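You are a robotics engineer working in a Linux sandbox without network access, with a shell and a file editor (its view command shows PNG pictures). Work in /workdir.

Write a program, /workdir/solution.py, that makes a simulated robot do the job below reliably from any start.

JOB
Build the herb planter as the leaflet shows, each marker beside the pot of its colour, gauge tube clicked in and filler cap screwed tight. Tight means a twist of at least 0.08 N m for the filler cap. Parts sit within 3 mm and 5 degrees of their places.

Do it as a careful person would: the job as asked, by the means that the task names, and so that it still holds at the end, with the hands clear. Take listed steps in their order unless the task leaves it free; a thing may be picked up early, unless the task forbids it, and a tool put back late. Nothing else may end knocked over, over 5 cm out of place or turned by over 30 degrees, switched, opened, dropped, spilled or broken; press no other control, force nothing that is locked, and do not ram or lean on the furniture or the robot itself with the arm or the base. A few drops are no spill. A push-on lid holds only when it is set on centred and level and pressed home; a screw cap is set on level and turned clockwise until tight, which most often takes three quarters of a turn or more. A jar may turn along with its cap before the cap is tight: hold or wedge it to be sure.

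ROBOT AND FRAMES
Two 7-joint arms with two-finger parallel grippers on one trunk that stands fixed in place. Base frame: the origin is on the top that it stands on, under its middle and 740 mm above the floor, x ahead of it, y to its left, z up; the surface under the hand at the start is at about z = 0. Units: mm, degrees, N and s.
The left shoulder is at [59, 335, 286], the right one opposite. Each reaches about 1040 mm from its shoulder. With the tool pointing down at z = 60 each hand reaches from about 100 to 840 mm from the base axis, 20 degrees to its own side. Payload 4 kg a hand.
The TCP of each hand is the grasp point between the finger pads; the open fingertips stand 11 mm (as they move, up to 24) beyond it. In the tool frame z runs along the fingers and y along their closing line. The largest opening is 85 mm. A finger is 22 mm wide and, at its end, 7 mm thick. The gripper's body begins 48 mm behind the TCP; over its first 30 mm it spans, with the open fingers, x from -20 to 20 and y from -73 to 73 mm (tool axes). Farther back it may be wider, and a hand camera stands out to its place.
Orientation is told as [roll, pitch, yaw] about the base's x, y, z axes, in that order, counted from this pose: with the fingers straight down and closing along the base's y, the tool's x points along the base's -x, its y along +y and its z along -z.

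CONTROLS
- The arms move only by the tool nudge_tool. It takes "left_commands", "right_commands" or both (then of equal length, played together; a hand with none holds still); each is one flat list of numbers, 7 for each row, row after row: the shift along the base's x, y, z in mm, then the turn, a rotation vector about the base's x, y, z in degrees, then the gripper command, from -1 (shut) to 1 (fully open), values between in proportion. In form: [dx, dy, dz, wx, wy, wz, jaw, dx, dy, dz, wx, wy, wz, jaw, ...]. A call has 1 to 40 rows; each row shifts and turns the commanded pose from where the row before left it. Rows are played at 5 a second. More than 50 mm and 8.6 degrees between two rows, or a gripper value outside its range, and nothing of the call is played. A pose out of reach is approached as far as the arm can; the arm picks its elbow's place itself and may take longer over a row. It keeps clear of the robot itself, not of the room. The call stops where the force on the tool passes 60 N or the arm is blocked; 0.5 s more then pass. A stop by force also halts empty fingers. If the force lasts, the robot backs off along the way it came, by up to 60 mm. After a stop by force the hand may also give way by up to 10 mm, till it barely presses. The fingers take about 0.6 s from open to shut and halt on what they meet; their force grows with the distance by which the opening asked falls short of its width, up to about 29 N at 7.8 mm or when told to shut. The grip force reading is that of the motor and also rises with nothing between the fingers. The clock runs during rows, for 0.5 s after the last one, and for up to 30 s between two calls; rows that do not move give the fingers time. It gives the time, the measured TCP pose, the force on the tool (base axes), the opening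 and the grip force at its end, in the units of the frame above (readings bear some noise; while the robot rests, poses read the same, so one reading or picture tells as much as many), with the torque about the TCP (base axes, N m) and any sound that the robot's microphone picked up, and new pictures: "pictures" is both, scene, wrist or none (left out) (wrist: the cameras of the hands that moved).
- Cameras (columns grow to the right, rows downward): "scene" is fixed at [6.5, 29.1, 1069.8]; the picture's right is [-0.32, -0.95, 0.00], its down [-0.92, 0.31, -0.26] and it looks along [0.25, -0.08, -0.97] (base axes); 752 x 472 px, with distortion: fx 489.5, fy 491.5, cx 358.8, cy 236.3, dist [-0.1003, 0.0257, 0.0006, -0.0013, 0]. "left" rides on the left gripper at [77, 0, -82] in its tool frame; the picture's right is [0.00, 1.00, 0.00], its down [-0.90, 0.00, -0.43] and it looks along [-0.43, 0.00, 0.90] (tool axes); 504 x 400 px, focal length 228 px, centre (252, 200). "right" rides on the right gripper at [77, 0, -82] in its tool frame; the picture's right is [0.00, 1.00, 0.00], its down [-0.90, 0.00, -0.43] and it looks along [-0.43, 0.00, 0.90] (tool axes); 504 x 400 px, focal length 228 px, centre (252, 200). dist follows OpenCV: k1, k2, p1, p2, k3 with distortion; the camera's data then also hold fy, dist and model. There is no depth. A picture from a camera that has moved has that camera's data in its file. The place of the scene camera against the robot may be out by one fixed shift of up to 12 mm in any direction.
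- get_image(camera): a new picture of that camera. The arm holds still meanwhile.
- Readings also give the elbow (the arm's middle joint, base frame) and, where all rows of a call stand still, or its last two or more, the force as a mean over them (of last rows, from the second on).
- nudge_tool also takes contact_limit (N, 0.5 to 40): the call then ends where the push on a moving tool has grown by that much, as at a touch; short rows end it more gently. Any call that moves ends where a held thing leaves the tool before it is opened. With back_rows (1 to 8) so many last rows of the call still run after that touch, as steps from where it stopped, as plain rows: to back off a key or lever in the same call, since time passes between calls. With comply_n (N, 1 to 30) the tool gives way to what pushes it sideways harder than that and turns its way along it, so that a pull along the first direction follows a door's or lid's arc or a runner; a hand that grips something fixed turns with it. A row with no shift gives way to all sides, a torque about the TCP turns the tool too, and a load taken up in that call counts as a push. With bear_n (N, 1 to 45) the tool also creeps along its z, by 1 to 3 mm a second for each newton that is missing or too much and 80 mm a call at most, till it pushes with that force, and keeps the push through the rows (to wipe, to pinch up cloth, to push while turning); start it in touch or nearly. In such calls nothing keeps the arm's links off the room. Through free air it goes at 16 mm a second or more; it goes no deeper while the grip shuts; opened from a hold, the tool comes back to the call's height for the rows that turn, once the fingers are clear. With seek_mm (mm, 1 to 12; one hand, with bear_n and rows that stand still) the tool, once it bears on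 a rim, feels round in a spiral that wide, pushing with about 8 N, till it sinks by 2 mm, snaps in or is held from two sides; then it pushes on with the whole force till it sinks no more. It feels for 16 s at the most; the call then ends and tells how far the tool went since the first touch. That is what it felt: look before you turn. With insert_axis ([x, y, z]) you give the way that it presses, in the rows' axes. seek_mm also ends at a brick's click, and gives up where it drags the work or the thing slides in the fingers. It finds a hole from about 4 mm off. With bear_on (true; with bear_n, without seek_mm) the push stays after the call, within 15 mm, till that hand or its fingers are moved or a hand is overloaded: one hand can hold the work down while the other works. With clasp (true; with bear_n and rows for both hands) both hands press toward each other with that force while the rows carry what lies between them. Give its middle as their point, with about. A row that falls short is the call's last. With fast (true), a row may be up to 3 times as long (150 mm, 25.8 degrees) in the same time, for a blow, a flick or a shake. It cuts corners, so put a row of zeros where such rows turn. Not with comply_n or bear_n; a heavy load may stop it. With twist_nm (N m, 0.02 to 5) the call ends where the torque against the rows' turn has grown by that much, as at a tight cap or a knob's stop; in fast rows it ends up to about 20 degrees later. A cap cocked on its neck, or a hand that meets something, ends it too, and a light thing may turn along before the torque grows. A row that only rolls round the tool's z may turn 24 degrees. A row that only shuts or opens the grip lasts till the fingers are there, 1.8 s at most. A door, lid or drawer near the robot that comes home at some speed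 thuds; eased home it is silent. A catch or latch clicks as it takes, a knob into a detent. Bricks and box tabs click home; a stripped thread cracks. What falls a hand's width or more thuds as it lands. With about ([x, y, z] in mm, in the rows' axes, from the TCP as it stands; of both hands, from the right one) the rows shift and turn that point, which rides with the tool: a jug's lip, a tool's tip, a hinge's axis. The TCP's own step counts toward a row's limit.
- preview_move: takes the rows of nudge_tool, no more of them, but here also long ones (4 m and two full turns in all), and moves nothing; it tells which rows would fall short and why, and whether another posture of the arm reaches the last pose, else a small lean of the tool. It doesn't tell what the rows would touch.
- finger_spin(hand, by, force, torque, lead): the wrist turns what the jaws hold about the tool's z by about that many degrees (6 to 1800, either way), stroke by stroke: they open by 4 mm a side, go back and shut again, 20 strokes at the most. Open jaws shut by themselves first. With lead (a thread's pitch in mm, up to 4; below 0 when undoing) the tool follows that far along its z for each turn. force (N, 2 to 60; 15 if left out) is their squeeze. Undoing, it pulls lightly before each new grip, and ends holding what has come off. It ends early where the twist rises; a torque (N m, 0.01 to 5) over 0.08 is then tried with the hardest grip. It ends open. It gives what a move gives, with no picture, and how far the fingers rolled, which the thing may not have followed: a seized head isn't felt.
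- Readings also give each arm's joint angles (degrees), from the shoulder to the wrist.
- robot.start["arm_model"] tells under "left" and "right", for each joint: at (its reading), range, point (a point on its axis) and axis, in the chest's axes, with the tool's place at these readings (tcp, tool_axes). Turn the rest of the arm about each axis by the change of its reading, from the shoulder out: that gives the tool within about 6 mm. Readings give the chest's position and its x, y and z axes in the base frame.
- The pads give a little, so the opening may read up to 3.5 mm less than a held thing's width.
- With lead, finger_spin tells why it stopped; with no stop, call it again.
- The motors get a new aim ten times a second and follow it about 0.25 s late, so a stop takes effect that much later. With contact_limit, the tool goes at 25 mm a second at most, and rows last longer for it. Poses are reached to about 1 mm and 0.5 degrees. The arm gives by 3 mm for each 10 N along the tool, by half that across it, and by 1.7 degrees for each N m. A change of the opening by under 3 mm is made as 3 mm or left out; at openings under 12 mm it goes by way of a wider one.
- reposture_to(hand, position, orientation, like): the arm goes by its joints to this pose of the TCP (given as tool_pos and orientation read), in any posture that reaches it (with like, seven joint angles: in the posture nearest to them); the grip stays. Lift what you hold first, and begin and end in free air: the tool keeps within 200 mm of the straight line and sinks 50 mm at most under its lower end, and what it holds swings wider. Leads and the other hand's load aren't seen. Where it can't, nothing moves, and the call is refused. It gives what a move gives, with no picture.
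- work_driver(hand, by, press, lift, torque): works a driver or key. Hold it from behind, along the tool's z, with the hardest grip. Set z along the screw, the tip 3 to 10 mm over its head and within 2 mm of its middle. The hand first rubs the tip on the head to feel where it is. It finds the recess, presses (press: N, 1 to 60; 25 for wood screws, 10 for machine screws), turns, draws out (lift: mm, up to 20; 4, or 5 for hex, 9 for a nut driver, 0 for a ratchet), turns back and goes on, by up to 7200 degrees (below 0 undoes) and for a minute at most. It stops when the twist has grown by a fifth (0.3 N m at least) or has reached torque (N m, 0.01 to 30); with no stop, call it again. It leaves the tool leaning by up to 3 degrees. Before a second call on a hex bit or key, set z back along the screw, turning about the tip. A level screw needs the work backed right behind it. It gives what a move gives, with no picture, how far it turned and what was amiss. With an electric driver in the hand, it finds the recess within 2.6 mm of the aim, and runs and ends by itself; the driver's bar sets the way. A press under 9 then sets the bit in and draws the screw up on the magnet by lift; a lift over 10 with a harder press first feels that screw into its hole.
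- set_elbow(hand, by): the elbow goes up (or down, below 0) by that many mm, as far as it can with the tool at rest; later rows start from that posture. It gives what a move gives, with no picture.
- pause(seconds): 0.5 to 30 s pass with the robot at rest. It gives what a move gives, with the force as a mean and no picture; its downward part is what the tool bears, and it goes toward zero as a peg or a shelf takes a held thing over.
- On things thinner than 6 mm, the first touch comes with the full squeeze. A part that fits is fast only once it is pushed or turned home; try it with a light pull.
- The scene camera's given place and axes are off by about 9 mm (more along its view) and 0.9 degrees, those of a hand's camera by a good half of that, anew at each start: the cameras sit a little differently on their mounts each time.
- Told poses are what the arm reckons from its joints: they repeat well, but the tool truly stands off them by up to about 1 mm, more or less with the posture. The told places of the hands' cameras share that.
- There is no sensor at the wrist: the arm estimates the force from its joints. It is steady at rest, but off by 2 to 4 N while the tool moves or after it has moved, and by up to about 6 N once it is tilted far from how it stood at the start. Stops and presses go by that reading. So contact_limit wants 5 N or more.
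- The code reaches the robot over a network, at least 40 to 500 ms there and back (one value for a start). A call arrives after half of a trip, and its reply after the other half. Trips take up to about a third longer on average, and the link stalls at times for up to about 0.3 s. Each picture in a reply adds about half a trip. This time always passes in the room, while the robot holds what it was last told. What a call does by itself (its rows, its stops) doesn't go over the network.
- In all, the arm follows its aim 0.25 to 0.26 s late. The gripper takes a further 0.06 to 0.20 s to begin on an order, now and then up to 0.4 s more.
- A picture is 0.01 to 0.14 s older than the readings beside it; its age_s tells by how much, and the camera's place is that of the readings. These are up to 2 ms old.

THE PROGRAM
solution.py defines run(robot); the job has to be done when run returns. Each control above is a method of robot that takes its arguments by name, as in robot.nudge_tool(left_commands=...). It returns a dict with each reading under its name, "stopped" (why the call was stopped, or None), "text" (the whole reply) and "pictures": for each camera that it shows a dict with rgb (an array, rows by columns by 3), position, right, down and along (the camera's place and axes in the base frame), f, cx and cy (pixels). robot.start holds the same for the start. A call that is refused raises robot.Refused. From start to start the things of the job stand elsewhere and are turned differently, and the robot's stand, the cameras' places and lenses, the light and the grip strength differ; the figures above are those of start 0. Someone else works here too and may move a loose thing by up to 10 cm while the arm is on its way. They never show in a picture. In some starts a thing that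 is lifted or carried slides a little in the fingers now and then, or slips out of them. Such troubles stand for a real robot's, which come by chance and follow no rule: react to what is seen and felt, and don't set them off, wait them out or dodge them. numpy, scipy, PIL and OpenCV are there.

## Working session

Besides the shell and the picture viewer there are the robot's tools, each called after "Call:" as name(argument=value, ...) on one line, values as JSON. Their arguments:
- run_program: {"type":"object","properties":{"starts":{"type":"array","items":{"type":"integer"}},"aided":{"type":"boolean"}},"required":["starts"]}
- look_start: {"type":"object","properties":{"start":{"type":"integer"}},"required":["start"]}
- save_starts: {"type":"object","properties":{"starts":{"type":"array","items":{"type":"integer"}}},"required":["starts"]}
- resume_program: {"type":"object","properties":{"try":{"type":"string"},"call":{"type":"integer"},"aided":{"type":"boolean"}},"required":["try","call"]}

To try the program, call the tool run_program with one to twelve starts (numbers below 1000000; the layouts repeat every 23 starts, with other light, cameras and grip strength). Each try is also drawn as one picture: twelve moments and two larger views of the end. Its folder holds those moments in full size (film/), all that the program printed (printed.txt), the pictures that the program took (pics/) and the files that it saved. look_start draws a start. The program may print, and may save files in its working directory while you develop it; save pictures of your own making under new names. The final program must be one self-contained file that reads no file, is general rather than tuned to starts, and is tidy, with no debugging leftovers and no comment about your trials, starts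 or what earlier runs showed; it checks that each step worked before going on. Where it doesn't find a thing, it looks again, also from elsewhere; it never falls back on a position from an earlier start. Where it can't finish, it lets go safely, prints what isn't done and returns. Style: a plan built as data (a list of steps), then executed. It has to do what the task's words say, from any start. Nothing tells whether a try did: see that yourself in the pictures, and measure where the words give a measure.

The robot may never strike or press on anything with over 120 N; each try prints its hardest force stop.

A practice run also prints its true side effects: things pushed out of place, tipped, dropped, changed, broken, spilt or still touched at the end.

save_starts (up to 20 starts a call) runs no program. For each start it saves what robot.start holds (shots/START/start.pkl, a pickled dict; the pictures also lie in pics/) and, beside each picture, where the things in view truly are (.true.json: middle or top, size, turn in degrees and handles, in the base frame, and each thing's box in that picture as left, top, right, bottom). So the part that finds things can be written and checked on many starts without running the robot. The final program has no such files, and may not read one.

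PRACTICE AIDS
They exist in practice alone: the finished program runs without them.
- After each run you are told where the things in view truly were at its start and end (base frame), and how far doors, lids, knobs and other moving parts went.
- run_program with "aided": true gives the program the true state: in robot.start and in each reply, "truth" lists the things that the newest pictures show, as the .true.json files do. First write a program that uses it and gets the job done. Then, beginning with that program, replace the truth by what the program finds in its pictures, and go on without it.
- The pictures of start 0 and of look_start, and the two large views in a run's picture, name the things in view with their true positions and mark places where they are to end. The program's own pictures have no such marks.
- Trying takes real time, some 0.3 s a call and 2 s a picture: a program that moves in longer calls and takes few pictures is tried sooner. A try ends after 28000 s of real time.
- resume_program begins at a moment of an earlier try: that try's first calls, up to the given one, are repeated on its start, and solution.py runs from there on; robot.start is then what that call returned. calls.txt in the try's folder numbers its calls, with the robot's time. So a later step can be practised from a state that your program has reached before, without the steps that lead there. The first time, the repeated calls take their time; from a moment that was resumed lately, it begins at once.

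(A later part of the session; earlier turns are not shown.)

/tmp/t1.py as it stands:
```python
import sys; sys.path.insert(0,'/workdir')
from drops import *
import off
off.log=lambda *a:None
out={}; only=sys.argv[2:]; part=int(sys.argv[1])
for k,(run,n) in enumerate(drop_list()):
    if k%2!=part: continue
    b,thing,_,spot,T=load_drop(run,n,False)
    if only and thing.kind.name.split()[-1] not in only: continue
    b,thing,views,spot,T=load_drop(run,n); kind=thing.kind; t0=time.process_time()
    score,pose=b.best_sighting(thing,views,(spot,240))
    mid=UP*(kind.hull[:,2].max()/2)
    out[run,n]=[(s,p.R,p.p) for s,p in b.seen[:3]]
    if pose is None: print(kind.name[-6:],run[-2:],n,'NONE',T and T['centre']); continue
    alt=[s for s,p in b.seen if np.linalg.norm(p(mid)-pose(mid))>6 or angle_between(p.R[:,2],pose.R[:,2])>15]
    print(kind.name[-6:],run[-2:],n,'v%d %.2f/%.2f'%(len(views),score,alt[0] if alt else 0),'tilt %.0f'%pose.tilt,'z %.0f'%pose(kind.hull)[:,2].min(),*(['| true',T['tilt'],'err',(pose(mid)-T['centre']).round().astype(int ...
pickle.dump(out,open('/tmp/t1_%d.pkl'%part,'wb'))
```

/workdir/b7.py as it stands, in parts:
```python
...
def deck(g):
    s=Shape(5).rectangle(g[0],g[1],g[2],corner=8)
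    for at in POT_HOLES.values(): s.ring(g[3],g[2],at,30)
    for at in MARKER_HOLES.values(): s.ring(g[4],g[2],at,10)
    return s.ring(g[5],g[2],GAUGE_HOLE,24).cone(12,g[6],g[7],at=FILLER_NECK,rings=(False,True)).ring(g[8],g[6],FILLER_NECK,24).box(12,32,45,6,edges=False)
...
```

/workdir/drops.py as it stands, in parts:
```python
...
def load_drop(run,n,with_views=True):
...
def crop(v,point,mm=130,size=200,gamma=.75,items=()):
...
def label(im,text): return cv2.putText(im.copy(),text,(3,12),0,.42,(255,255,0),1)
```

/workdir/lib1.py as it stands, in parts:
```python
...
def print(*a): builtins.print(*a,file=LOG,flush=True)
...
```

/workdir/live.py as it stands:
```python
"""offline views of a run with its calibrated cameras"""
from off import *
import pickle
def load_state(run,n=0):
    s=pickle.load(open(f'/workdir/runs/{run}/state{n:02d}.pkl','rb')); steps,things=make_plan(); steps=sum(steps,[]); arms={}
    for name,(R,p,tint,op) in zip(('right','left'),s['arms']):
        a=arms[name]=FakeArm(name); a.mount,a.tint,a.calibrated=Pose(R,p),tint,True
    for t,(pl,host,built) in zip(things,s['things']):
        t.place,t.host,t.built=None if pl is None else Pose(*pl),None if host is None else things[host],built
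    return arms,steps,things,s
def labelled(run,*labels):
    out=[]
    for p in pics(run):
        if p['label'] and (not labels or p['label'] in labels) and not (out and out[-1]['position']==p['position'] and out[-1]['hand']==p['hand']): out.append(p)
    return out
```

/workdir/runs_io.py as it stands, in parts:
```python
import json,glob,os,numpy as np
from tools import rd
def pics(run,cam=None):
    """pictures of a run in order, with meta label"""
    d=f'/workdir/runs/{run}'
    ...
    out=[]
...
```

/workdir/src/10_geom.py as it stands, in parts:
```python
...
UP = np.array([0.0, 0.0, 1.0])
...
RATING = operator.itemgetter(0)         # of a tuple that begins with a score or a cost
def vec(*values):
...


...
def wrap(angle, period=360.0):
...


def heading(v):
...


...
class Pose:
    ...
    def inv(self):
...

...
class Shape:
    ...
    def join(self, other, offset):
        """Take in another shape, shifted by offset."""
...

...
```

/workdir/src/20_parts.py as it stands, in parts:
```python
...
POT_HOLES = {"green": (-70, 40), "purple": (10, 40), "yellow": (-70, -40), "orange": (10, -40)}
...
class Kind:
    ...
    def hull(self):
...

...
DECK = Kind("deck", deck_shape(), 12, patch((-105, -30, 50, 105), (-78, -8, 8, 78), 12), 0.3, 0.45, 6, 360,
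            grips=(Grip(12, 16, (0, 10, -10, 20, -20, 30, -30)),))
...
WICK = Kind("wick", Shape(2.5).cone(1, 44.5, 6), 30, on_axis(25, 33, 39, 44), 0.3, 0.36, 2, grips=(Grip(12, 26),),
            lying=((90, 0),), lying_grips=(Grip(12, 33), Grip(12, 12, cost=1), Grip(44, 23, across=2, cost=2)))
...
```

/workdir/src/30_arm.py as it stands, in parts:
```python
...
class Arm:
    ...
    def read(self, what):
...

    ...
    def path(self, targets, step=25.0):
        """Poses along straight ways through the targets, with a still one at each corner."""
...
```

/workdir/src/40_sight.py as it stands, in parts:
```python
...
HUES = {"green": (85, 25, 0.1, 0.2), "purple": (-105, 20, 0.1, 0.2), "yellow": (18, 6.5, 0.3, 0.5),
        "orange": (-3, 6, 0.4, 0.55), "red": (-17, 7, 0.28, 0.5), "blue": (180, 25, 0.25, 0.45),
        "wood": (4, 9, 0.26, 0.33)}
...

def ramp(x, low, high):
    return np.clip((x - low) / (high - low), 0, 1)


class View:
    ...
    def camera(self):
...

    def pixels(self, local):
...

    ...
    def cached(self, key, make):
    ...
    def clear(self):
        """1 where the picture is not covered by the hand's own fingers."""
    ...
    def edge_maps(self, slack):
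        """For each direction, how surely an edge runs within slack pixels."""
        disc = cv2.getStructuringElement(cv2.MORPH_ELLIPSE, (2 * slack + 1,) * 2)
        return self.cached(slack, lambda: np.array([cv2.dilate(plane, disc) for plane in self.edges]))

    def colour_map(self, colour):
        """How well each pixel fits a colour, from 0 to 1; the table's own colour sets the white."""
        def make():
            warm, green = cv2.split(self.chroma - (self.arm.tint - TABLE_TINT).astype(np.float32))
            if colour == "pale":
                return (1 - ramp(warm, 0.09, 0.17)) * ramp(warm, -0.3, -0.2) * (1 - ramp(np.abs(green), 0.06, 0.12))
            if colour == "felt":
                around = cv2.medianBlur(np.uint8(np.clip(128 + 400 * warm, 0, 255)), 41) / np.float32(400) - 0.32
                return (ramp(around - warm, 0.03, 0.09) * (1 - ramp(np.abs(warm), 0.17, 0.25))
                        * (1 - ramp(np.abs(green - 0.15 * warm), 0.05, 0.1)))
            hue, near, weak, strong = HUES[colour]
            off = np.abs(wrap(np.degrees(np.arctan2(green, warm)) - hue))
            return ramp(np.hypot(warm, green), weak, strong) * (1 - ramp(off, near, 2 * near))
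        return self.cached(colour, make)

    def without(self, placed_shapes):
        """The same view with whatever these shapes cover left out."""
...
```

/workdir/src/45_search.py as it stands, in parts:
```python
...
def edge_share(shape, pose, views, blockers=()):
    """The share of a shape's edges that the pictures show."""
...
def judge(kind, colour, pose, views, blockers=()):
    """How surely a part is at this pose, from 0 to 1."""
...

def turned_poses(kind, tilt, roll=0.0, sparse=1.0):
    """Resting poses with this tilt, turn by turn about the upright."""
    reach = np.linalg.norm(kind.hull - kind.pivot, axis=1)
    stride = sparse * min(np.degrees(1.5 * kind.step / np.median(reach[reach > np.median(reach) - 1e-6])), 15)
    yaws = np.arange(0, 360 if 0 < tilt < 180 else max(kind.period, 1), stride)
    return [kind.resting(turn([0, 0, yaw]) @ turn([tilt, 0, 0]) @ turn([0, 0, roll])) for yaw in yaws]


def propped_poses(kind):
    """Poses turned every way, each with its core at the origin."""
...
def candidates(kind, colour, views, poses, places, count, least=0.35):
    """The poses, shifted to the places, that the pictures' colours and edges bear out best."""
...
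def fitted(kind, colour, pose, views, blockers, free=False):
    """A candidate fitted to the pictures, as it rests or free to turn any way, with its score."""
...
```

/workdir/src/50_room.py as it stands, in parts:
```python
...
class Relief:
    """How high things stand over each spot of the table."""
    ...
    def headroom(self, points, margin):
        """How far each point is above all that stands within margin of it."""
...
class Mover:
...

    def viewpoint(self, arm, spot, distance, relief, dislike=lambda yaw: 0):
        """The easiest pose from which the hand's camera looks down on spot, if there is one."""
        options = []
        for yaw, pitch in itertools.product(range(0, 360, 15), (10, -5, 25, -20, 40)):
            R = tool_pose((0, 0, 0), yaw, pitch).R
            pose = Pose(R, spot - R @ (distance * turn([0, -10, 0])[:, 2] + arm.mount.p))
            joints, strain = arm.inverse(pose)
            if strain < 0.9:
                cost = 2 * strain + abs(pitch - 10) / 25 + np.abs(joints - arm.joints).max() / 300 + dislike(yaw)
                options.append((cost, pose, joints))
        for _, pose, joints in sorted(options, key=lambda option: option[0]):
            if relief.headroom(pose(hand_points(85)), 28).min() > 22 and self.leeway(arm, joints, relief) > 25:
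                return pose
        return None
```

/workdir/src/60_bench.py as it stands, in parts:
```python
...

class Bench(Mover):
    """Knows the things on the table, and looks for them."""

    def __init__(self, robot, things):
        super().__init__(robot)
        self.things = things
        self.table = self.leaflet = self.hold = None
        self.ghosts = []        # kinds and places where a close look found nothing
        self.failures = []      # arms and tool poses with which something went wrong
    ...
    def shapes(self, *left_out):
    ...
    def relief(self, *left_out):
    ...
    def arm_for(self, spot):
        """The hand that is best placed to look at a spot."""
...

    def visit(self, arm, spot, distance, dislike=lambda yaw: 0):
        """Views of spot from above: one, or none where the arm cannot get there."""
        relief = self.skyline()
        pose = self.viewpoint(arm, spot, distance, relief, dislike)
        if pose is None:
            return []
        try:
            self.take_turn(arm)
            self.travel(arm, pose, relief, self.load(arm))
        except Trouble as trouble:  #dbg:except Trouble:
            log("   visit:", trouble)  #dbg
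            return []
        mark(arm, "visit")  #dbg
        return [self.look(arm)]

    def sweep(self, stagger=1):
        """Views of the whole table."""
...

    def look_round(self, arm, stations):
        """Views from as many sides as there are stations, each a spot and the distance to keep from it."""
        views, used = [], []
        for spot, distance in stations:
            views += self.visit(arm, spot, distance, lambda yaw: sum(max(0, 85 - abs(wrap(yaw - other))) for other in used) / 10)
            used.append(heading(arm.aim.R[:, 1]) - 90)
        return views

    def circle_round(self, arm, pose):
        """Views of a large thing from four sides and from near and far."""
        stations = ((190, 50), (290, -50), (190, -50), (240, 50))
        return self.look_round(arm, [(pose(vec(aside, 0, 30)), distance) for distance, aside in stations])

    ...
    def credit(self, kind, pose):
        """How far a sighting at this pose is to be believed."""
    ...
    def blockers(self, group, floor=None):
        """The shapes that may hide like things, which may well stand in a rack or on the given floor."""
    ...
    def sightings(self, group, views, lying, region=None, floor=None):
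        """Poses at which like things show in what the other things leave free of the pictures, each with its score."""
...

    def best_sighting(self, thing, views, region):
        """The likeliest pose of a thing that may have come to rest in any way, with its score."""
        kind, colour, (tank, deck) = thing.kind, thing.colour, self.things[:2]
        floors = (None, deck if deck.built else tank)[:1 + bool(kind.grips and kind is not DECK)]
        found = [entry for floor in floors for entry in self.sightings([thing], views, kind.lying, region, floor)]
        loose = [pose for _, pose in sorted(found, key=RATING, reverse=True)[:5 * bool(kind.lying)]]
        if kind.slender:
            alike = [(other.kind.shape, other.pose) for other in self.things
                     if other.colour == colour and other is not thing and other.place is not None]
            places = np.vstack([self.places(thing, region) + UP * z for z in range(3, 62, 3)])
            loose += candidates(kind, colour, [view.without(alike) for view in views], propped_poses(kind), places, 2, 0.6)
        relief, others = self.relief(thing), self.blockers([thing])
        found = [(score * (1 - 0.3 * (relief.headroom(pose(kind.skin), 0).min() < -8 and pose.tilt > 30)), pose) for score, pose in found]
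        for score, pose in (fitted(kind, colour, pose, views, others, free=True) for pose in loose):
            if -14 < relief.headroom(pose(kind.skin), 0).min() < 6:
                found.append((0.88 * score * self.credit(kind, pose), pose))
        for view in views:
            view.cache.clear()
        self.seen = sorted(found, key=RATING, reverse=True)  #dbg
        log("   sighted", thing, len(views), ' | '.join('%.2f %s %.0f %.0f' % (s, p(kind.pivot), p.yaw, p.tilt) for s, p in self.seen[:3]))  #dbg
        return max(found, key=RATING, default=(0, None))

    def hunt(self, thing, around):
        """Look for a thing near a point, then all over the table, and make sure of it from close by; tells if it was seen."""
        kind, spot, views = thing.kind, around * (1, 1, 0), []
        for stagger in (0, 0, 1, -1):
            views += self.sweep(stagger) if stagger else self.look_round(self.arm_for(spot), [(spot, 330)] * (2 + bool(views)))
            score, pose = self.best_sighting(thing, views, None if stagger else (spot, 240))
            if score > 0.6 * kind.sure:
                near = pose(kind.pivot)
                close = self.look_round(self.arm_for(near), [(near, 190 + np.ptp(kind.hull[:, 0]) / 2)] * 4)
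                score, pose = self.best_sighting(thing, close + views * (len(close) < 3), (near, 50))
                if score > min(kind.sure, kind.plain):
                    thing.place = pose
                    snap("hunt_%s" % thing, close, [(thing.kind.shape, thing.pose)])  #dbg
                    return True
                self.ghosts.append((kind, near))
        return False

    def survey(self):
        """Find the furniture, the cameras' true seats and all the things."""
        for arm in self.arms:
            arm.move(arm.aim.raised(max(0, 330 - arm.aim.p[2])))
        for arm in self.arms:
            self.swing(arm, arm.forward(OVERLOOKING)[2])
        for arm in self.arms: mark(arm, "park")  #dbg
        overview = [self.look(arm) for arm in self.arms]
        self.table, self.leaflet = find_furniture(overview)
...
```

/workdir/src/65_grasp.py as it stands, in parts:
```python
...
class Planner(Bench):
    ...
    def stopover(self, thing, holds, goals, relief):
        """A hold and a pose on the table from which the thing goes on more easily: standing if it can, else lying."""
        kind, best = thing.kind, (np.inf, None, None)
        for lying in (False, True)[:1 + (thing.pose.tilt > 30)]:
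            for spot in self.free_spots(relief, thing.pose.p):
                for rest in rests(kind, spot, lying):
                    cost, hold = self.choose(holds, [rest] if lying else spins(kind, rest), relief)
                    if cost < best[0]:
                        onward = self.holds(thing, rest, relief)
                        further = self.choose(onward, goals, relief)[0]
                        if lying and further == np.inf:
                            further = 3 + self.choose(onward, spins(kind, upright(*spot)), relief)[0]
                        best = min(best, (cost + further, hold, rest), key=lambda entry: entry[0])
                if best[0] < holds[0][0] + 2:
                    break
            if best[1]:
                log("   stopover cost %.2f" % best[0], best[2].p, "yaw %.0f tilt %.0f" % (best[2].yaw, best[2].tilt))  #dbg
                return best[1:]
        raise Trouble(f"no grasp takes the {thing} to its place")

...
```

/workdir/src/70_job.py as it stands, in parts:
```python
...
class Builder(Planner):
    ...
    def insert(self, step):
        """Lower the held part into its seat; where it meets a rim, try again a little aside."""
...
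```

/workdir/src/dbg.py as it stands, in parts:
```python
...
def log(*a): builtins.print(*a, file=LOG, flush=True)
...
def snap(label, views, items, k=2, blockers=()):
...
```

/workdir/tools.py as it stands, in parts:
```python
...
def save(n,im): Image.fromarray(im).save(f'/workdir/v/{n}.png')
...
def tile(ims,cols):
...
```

View /workdir/v/a.png

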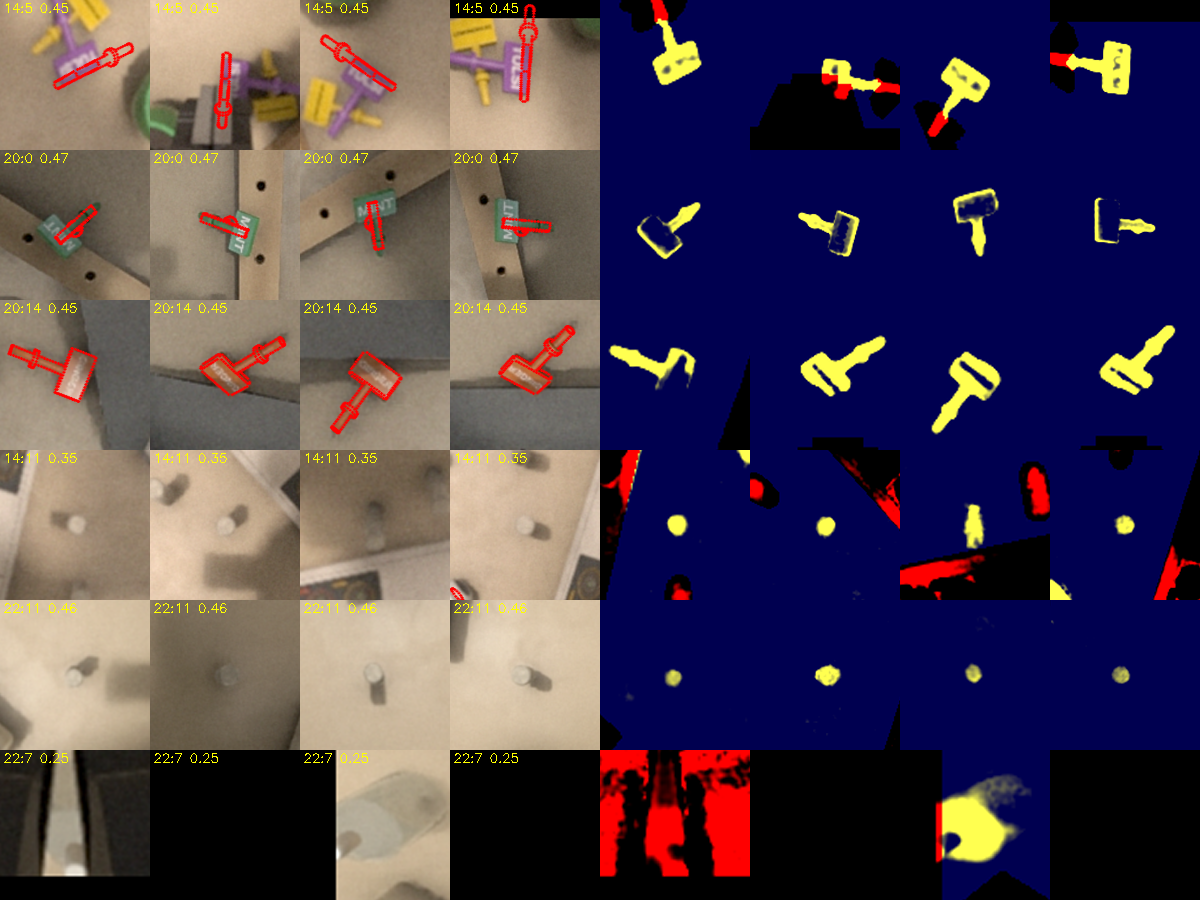

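```bash
cd /workdir && python3 - <<'E'
def sub(f,a,b,n=1):
    s=open(f).read(); assert s.count(a)>=1,(f,a); open(f,'w').write(s.replace(a,b) if n==0 else s.replace(a,b,n))
sub('src/40_sight.py','''            return ramp(np.hypot(warm, green), weak, strong) * (1 - ramp(off, near, 2 * near))
''','''            fit = ramp(np.hypot(warm, green), weak, strong) * (1 - ramp(off, near, 2 * near))
            gaps = cv2.connectedComponentsWithStats(np.uint8(fit < 0.4), connectivity=4)
            return np.maximum(fit, np.float32(0.8) * (gaps[2][:, cv2.CC_STAT_AREA] < 450)[gaps[1]] * (fit < 0.4))   # lettering, glare
''')
sub('src/45_search.py','''def turned_poses(''','''def explained(kind, colour, pose, views):
    """The share of its colour round a part that the part at this pose accounts for."""
    total = rest = 1.0
    for view in views if colour in HUES else ():
        local = view.camera.inv()(pose(kind.pivot))
        (u0, v0), (u1, v1) = np.int32(np.clip(view.pixels(local + vec((-60, -60, 0), (60, 60, 0))), 0, 1000))
        tint = view.colour_map(colour)[v0:v1, u0:u1]
        total += (tint * view.clear[v0:v1, u0:u1]).sum()
        rest += (tint * view.without([(kind.shape, pose)]).clear[v0:v1, u0:u1]).sum()
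    return 1 - (rest - 1) / total


def turned_poses(''')
sub('src/50_room.py','''    def viewpoint(self, arm, spot, distance, relief, dislike=lambda yaw: 0):
        """The easiest pose from which the hand's camera looks down on spot, if there is one."""
        options = []
        for yaw, pitch in itertools.product(range(0, 360, 15), (10, -5, 25, -20, 40)):''','''    def viewpoint(self, arm, spot, distance, relief, dislike, slant):
        """The easiest pose from which the hand's camera looks down on spot at about this slant, if there is one."""
        options = []
        for yaw, pitch in itertools.product(range(0, 360, 15), (10, -5, 25, -20, 40)):''')
sub('src/50_room.py','abs(pitch - 10) / 25 +','abs(abs(pitch - 10) - slant) / 25 +')
sub('src/60_bench.py','''    def visit(self, arm, spot, distance, dislike=lambda yaw: 0):''','''    def visit(self, arm, spot, distance, dislike, slant=0):''')
sub('src/60_bench.py','relief, dislike)\n','relief, dislike, slant)\n')
s=open('src/60_bench.py').read()
i,j=s.index('    def look_round('),s.index('    def circle_round(')
s=s[:i]+'''    def look_round(self, arm, stations, slant=0):
        """Views from as many sides as there are stations, each a spot and the distance to keep from it."""
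        views, used = [], []
        for spot, distance in stations:
            views += self.visit(arm, spot, distance, lambda yaw: sum(max(0, 85 - abs(wrap(yaw - other))) for other in used) / 10, slant)
            used.append(heading(arm.aim.R[:, 1]) - 90)
        return views

'''+s[j:]
i,j=s.index('    def best_sighting('),s.index('    def survey(')
s=s[:i]+'''    def best_sighting(self, thing, views, region):
        """The likeliest pose of a thing that may have come to rest in any way, with its score."""
        kind, colour, (tank, deck) = thing.kind, thing.colour, self.things[:2]
        floors = (None, deck if deck.built else tank)[:1 + bool(kind.grips and kind is not DECK)]
        found = [entry for floor in floors for entry in self.sightings([thing], views, kind.lying, region, floor)]
        if kind.lying:
            alike = self.shapes(thing, *[other for other in self.things if other.colour != colour])[2:]
            own, others = [view.without(alike) for view in views], self.blockers([thing])
            loose = [pose for _, pose in sorted(found, key=RATING, reverse=True)[:5]]
            if kind.slender:
                places = np.vstack([self.places(thing, region) + UP * z for z in range(3, 62, 3)])
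                loose += candidates(kind, colour, own, propped_poses(kind), places, 2, 0.6)
            found += [(0.88 * score * self.credit(kind, pose), pose)
                      for score, pose in (fitted(kind, colour, pose, views, others, free=True) for pose in loose)]
            solid, found = self.relief(*[other for other in self.things if other.kind.lying]), sorted(found, key=RATING)[-16:]
            weights = [explained(kind, colour, pose, own) ** 2 for _, pose in found]
            found = [(score * weight / max(weights) * plausibility(kind, pose, solid), pose) for (score, pose), weight in zip(found, weights)]
        for view in views:
            view.cache.clear()
        self.seen = sorted(found, key=RATING, reverse=True)  #dbg
        log("   sighted", thing, len(views), ' | '.join('%.2f %s %.0f %.0f' % (s, p(kind.pivot), p.yaw, p.tilt) for s, p in self.seen[:3]))  #dbg
        return max(found, key=RATING, default=(0, None))

    def locate(self, thing, views, near):
        """Place a thing where the pictures show it near a point; tells if they do."""
        score, pose = self.best_sighting(thing, views, (near, 60))
        if score <= min(thing.kind.sure, thing.kind.plain):
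            return False
        thing.place = pose
        snap("hunt_%s" % thing, views, [(thing.kind.shape, thing.pose)])  #dbg
        return True

    def look_closely(self, thing, near):
        """Look at a spot from all sides for a thing, and see whether the parts beside it still stand; tells if it is there."""
        views = self.look_round(self.arm_for(near), [(near, 235 + np.ptp(thing.kind.hull[:, 0]) / 4)] * 4, 25)
        if len(views) < 2 or not self.locate(thing, views, near):
            return False
        for other in self.things:
            if (other.kind.lying and other is not thing and not other.built and other.place is not None
                    and np.linalg.norm(other.pose.p - near) < 90 and edge_share(other.kind.shape, other.pose, views, self.shapes(other)) < 0.2):
                self.locate(other, views, other.pose.p)
        return True

    def hunt(self, thing, around):
        """Look for a thing near a point, then all over the table, and make sure of it from close by; tells if it was seen."""
        kind, spot, views = thing.kind, around * (1, 1, 0), []
        for stagger in (0, 0, 1, -1):
            views += self.sweep(stagger) if stagger else self.look_round(self.arm_for(spot), [(spot, 330)] * 3, 15 * (not views))
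            score, pose = self.best_sighting(thing, views, None if stagger else (spot, 240))
            if score > 0.6 * kind.sure:
                if self.look_closely(thing, pose(kind.pivot)):
                    return True
                self.ghosts.append((kind, pose(kind.pivot)))
        return False

'''+s[j:]
s=s.replace('''class Bench(Mover):''','''def plausibility(kind, pose, relief):
    """How likely a part is to rest so among the solid things: not in the air, not sunk into them, and a wick rather on its foot."""
    gap = relief.headroom(pose(kind.skin), 0).min()
    if pose.tilt < 8:
        return 1.0 if gap < 8 else 0.5
    return (0.7 if kind is WICK else 1.0) * (1.0 if -12 < gap < 8 else 0.5)


class Bench(Mover):''')
open('src/60_bench.py','w').write(s)
E
(timeout 550 python3 /tmp/t1.py 0 marker pot wick float > /tmp/a0.txt 2>&1 & timeout 550 python3 /tmp/t1.py 1 marker pot wick float > /tmp/a1.txt 2>&1; wait); cat /tmp/a0.txt /tmp/a1.txt | sort | sed 's/ | true/ T/; s/tilt //; s/v4 //; s/ [0-9]*s$//; s/marker/m/' | cut -c1-60 | paste - - | head -60
```

```text
float 14 4 0.68/0.52 107 z 3	float 15 4 0.75/0.19 0 z 2
float 18 4 0.70/0.59 97 z 15	float 20 4 0.84/0.24 0 z 3
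float 21 4 0.62/0.00 0 z 2	float 22 4 0.70/0.00 0 z 1
m 14 0 0.74/0.39 72 z 0 T 71 err [-1 -1  0]	m 14 14 0.49/0.45 150 z 36
m 14 5 0.61/0.27 95 z 1 T 104 err [ 0  0 -3]	m 15 0 0.69/0.20 95 z 0 T 95 err [1 1 0]
m 15 14 0.63/0.38 130 z 5	m 15 5 0.59/0.27 95 z -1 T 95 err [ 1  0 -2]
m 15 9 0.65/0.25 95 z -1 T 95 err [ 1  2 -1]	m 18 0 0.71/0.35 180 z 0 T 180 err [-1  0 -1]
m 18 5 0.66/0.33 0 z 0 T 0 err [0 0 0]	m 18 9 0.73/0.43 72 z -0 T 71 err [0 0 0]
m 19 0 0.74/0.42 0 z 3 T 0 err [ 1  0 -3]	m 19 14 0.71/0.37 95 z -0
m 19 5 0.73/0.37 95 z -1 T 95 err [ 1  0 -1]	m 19 9 0.70/0.59 0 z 0 T 0 err [ 1 -1 -5]
m 20 0 0.19/0.16 0 z -0 T 59 err [-6 -1 11]	m 20 14 0.32/0.28 95 z 0
m 20 5 0.67/0.63 95 z 2 T 95 err [-2  0  1]	m 20 9 0.62/0.24 149 z -3 T 149 err [-1  0 -4]
m 21 0 0.72/0.58 95 z -1 T 95 err [-1  1 -1]	m 21 14 0.65/0.62 95 z 2
m 21 5 0.80/0.50 0 z -0 T 0 err [ 0  2 -1]	m 21 9 0.70/0.63 95 z 1 T 95 err [0 1 0]
m 22 0 0.66/0.59 95 z 1 T 95 err [-1 -2  1]	m 22 14 0.72/0.62 95 z 1
m 22 5 0.67/0.49 95 z -1 T 95 err [-1 -2 -1]	m 22 9 0.69/0.49 95 z -1 T 95 err [-1 -1 -1]
pot 14 1 0.79/0.54 0 z -0 T 0 err [ 0 -1 -1]	pot 14 12 0.68/0.23 123 z -0 T 123 err [-1  0  1]
pot 14 6 0.64/0.34 123 z -1 T 123 err [ 0 -1 -1]	pot 15 1 0.75/0.30 72 z -1 T 72 err [ 1  0 -2]
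pot 15 12 0.68/0.40 89 z -1 T 88 err [ 0  1 -2]	pot 18 1 0.80/0.38 72 z -1 T 72 err [ 0  0 -2]
pot 18 6 0.47/0.31 0 z 1 T 180 err [ 0 -1  0]	pot 19 1 0.70/0.37 73 z -1 T 73 err [ 2  0 -1]
pot 19 12 0.81/0.61 0 z -0 T 0 err [ 1  0 -1]	pot 19 6 0.65/0.40 72 z -1 T 72 err [-2  0 -2]
pot 20 1 0.72/0.31 73 z -1 T 72 err [-2  1 -2]	pot 20 12 0.67/0.32 123 z -2 T 123 err [-2  2 -2]
pot 20 6 0.72/0.33 72 z -2 T 72 err [ 0  1 -2]	pot 21 1 0.82/0.59 0 z 0 T 0 err [0 2 0]
pot 21 12 0.38/0.27 72 z -1 T 72 err [-1  2 -1]	pot 21 6 0.69/0.38 72 z -2 T 72 err [-3  0 -2]
pot 22 12 0.66/0.31 123 z 0 T 123 err [0 0 0]	pot 22 6 0.85/0.58 0 z 0 T 0 err [0 0 0]
wick 14 11 0.28/0.25 0 z 1 T 0 err [-46 -81  -1]	wick 14 3 0.60/0.20 0 z 3 T 0 err [0 0 1]
wick 15 11 0.70/0.68 0 z 2 T 0 err [1 0 0]	wick 15 3 0.70/0.37 0 z 1 T 0 err [ 1  0 -1]
wick 18 3 0.53/0.27 0 z 2 T 0 err [ 0 -1  1]	wick 19 11 0.73/0.32 0 z 1 T 0 err [ 0 -1 -1]
wick 19 3 0.69/0.00 0 z 2 T 0 err [1 0 0]	wick 20 11 0.62/0.59 0 z 2 T 0 err [  64 -154    0]
wick 20 3 0.55/0.45 0 z 1 T 0 err [ 0  1 -1]	wick 21 11 0.71/0.56 0 z 1 T 0 err [ -45 -210   -1]
wick 21 3 0.57/0.36 0 z 1 T 0 err [-3  0 -1]	wick 22 11 0.45/0.36 5 z -1 T 0 err [-3  0 -2]
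wick 22 3 0.57/0.25 0 z 1 T 0 err [ 0  0 -1]	
```

```bash
cd /workdir && cat > /tmp/t2.py <<'E'
import sys; sys.path.insert(0,'/workdir')
from drops import *
import off
off.log=lambda *a:None
ims=[]
for a in sys.argv[1:]:
    r,n=a.split(':'); run='020_start'+r; n=int(n)
    b,thing,views,spot,T=load_drop(run,n); kind=thing.kind
    score,pose=b.best_sighting(thing,views,(spot,240))
    alike=b.shapes(thing,*[o for o in b.things if o.colour!=thing.colour])[2:]; own=[v.without(alike) for v in views]; others=b.blockers([thing])
    solid=b.relief(*[o for o in b.things if o.kind.lying])
    print(a,T and (T['centre'],T['tilt']))
    for s,p in b.seen[:3]+sorted(b.seen,key=lambda e:-explained(kind,thing.colour,e[1],own))[:2]: print('  %.2f edge %.2f judge %.2f expl %.2f plaus %.1f'%(s,edge_share(kind.shape,p,views,others),judge(kind,thing.colour,p,views,others),explained(kind,thing.colour,p,own),plausibility(kind,p,solid)),p(kind.pivot).round(),'tilt %.0f'%p.tilt)
    at=pose(kind.pivot)
    for v in (views*4)[:4]: ims.append(label(crop(v,at,130,130,items=[(kind.shape,pose)]),a))
    for v in (own*4)[:4]:
        v2=copy.copy(v); v2.rgb=np.dstack([v.colour_map(thing.colour)*255,v.colour_map(thing.colour)*255*v.clear,80*v.clear]); ims.append(crop(v2,at,130,130,1))
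save('a',tile(ims,8))
E
python3 /tmp/t2.py 20:0 14:14 20:14 18:6 21:12
```

```text
20:0 ([479.0, 200.0, 16.0], 59)
  0.19 edge 0.47 judge 0.47 expl 0.55 plaus 1.0 [473. 199.  46.] tilt 0
  0.16 edge 0.37 judge 0.37 expl 0.86 plaus 0.5 [346. 207.  25.] tilt 151
  0.16 edge 0.45 judge 0.45 expl 0.54 plaus 1.0 [486. 197.   2.] tilt 168
  0.16 edge 0.37 judge 0.37 expl 0.86 plaus 0.5 [346. 207.  25.] tilt 151
  0.12 edge 0.47 judge 0.44 expl 0.67 plaus 0.5 [483. 198.  18.] tilt 69
14:14 None
  0.49 edge 0.57 judge 0.56 expl 1.00 plaus 1.0 [557. -76.  50.] tilt 150
  0.45 edge 0.66 judge 0.66 expl 0.83 plaus 1.0 [569. 160.  46.] tilt 0
  0.45 edge 0.75 judge 0.75 expl 0.83 plaus 1.0 [569. 160.  46.] tilt 0
  0.49 edge 0.57 judge 0.56 expl 1.00 plaus 1.0 [557. -76.  50.] tilt 150
  0.15 edge 0.45 judge 0.45 expl 0.86 plaus 0.5 [570. 160.  42.] tilt 167
20:14 None
  0.32 edge 0.65 judge 0.65 expl 1.00 plaus 0.5 [632. 158.   3.] tilt 95
  0.32 edge 0.64 judge 0.64 expl 1.00 plaus 0.5 [632. 157.   4.] tilt 95
  0.30 edge 0.67 judge 0.67 expl 1.00 plaus 0.5 [632. 158.   4.] tilt 92
  0.30 edge 0.67 judge 0.67 expl 1.00 plaus 0.5 [632. 158.   4.] tilt 92
  0.30 edge 0.67 judge 0.67 expl 1.00 plaus 0.5 [632. 158.   4.] tilt 92
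18:6 ([70.0, 39.0, 36.0], 180)
  0.47 edge 0.50 judge 0.50 expl 0.94 plaus 1.0 [70. 38. 31.] tilt 0
  0.45 edge 0.57 judge 0.57 expl 0.92 plaus 1.0 [70. 39. 28.] tilt 2
  0.31 edge 0.62 judge 0.62 expl 0.96 plaus 0.5 [70. 39. 42.] tilt 180
  0.16 edge 0.37 judge 0.37 expl 0.96 plaus 0.5 [62. 35. 33.] tilt 70
  0.31 edge 0.62 judge 0.62 expl 0.96 plaus 0.5 [70. 39. 42.] tilt 180
21:12 ([114.0, 2.0, 30.0], 72)
  0.38 edge 0.75 judge 0.75 expl 0.99 plaus 0.5 [116.   8.  27.] tilt 72
  0.33 edge 0.75 judge 0.75 expl 0.99 plaus 0.5 [116.   8.  27.] tilt 72
  0.31 edge 0.71 judge 0.71 expl 0.98 plaus 0.5 [115.   8.  26.] tilt 73
  0.38 edge 0.75 judge 0.75 expl 0.99 plaus 0.5 [116.   8.  27.] tilt 72
  0.33 edge 0.75 judge 0.75 expl 0.99 plaus 0.5 [116.   8.  27.] tilt 72
```

View /workdir/v/a.png

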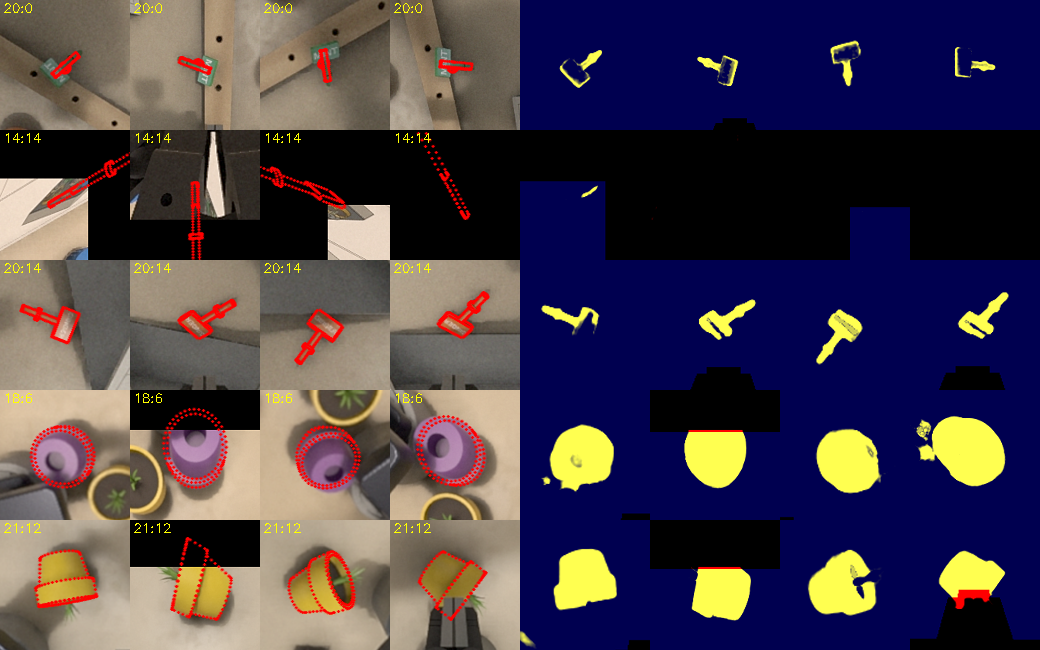

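```bash
cd /workdir && python3 - <<'E'
def sub(f,a,b,n=1):
    s=open(f).read(); assert s.count(a)>=1,(f,a); open(f,'w').write(s.replace(a,b) if n==0 else s.replace(a,b,n))
sub('src/40_sight.py','''            gaps = cv2.connectedComponentsWithStats(np.uint8(fit < 0.4), connectivity=4)
            return np.maximum(fit, np.float32(0.8) * (gaps[2][:, cv2.CC_STAT_AREA] < 450)[gaps[1]] * (fit < 0.4))   # lettering, glare
''','''            if colour in POT_HOLES:     # lettering and glare leave gaps in a marker's plate
                fit = np.maximum(fit, 0.8 * cv2.morphologyEx(fit, cv2.MORPH_CLOSE, disc(7)))
            return fit
''')
sub('src/40_sight.py','''        disc = cv2.getStructuringElement(cv2.MORPH_ELLIPSE, (2 * slack + 1,) * 2)
        return self.cached(slack, lambda: np.array([cv2.dilate(plane, disc) for plane in self.edges]))''','''        return self.cached(slack, lambda: np.array([cv2.dilate(plane, disc(slack)) for plane in self.edges]))''')
sub('src/40_sight.py','''def ramp(''','''def disc(radius):
    return cv2.getStructuringElement(cv2.MORPH_ELLIPSE, (2 * radius + 1,) * 2)


def ramp(''')
s=open('src/60_bench.py').read()
i,j=s.index('def plausibility('),s.index('class Bench(')
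s=s[:i]+s[j:]
s=s.replace('''            solid, found = self.relief(*[other for other in self.things if other.kind.lying]), sorted(found, key=RATING)[-16:]
            weights = [explained(kind, colour, pose, own) ** 2 for _, pose in found]
            found = [(score * weight / max(weights) * plausibility(kind, pose, solid), pose) for (score, pose), weight in zip(found, weights)]
''','''            found = self.weighed(thing, sorted(found, key=RATING)[-16:], own)
''')
s=s.replace('''    def best_sighting(''','''    def weighed(self, thing, sightings, views):
        """Sightings, marked down where they leave colour unexplained, hang in the air or are sunk into something."""
        kind, weighed = thing.kind, []
        solids = Relief(self.table, [(other.kind.shape, other.pose) for other in self.things[:4] if other.place is not None])
        supports, cores = self.relief(thing), np.array([pose(kind.pivot) for _, pose in sightings])
        shares = np.array([explained(kind, thing.colour, pose, views) for _, pose in sightings])
        for (score, pose), core, share in zip(sightings, cores, shares):
            lies, skin = pose.tilt > 8, pose(kind.skin)
            odd = supports.headroom(skin, 0).min() > 8 or (lies and solids.headroom(skin, 0).min() < -12)
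            score *= (share / shares[np.linalg.norm(cores - core, axis=1) < 60].max()) ** 2
            weighed.append((score * (1 - 0.5 * odd) * (0.7 if lies and kind is WICK else 1), pose))
        return weighed

    def best_sighting(''')
open('src/60_bench.py','w').write(s)
sub('src/45_search.py','''    total = rest = 1.0
''','''    total, rest = 1.0, 0.0
''')
sub('src/45_search.py','1 - (rest - 1) / total','1 - rest / total')
E
python3 /tmp/t2.py 20:0 14:14 20:14 18:6 21:12 14:5 | awk '/^[0-9]/{n=0} n++<3'
```

```text
20:0 ([479.0, 200.0, 16.0], 59)Traceback (most recent call last):
  File "/tmp/t2.py", line 13, in <module>
    for s,p in b.seen[:3]+sorted(b.seen,key=lambda e:-explained(kind,thing.colour,e[1],own))[:2]: print('  %.2f edge %.2f judge %.2f expl %.2f plaus %.1f'%(s,edge_share(kind.shape,p,views,others),judge(kind,thing.colour,p,views,others),explained(kind,thing.colour,p,own),plausibility(kind,p,solid)),p(kind.pivot).round(),'tilt %.0f'%p.tilt)
                                                                                                                                                                                                                                                                               ^^^^^^^^^^^^
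NameError: name 'plausibility' is not defined
```

```bash
cd /workdir && sed -i "s/ plaus %.1f'/'/; s/,plausibility(kind,p,solid))/)/" /tmp/t2.py && python3 /tmp/t2.py 20:0 14:14 20:14 18:6 21:12 14:5 | awk '/^[0-9]/{n=0} n++<3'
```

```text
20:0 ([479.0, 200.0, 16.0], 59)
  0.24 edge 0.57 judge 0.54 expl 0.96 [462. 206.  -0.] tilt 70
  0.18 edge 0.38 judge 0.38 expl 0.93 [460. 206.   3.] tilt 95
14:14 None
  0.49 edge 0.66 judge 0.66 expl 0.81 [569. 160.  46.] tilt 0
  0.49 edge 0.57 judge 0.56 expl 1.00 [557. -76.  50.] tilt 150
20:14 None
  0.65 edge 0.65 judge 0.65 expl 0.99 [632. 158.   3.] tilt 95
  0.64 edge 0.64 judge 0.64 expl 0.99 [632. 157.   4.] tilt 95
18:6 ([70.0, 39.0, 36.0], 180)
  0.60 edge 0.62 judge 0.62 expl 0.95 [70. 39. 42.] tilt 180
  0.53 edge 0.62 judge 0.62 expl 0.95 [70. 39. 41.] tilt 179
21:12 ([114.0, 2.0, 30.0], 72)
  0.75 edge 0.75 judge 0.75 expl 0.99 [116.   8.  27.] tilt 72
  0.66 edge 0.75 judge 0.75 expl 0.99 [116.   8.  27.] tilt 72
14:5 ([418.0, 40.0, 9.0], 104)
  0.61 edge 0.62 judge 0.62 expl 1.00 [404.  27.   4.] tilt 95
  0.59 edge 0.67 judge 0.67 expl 1.00 [402.  29.  11.] tilt 87
```

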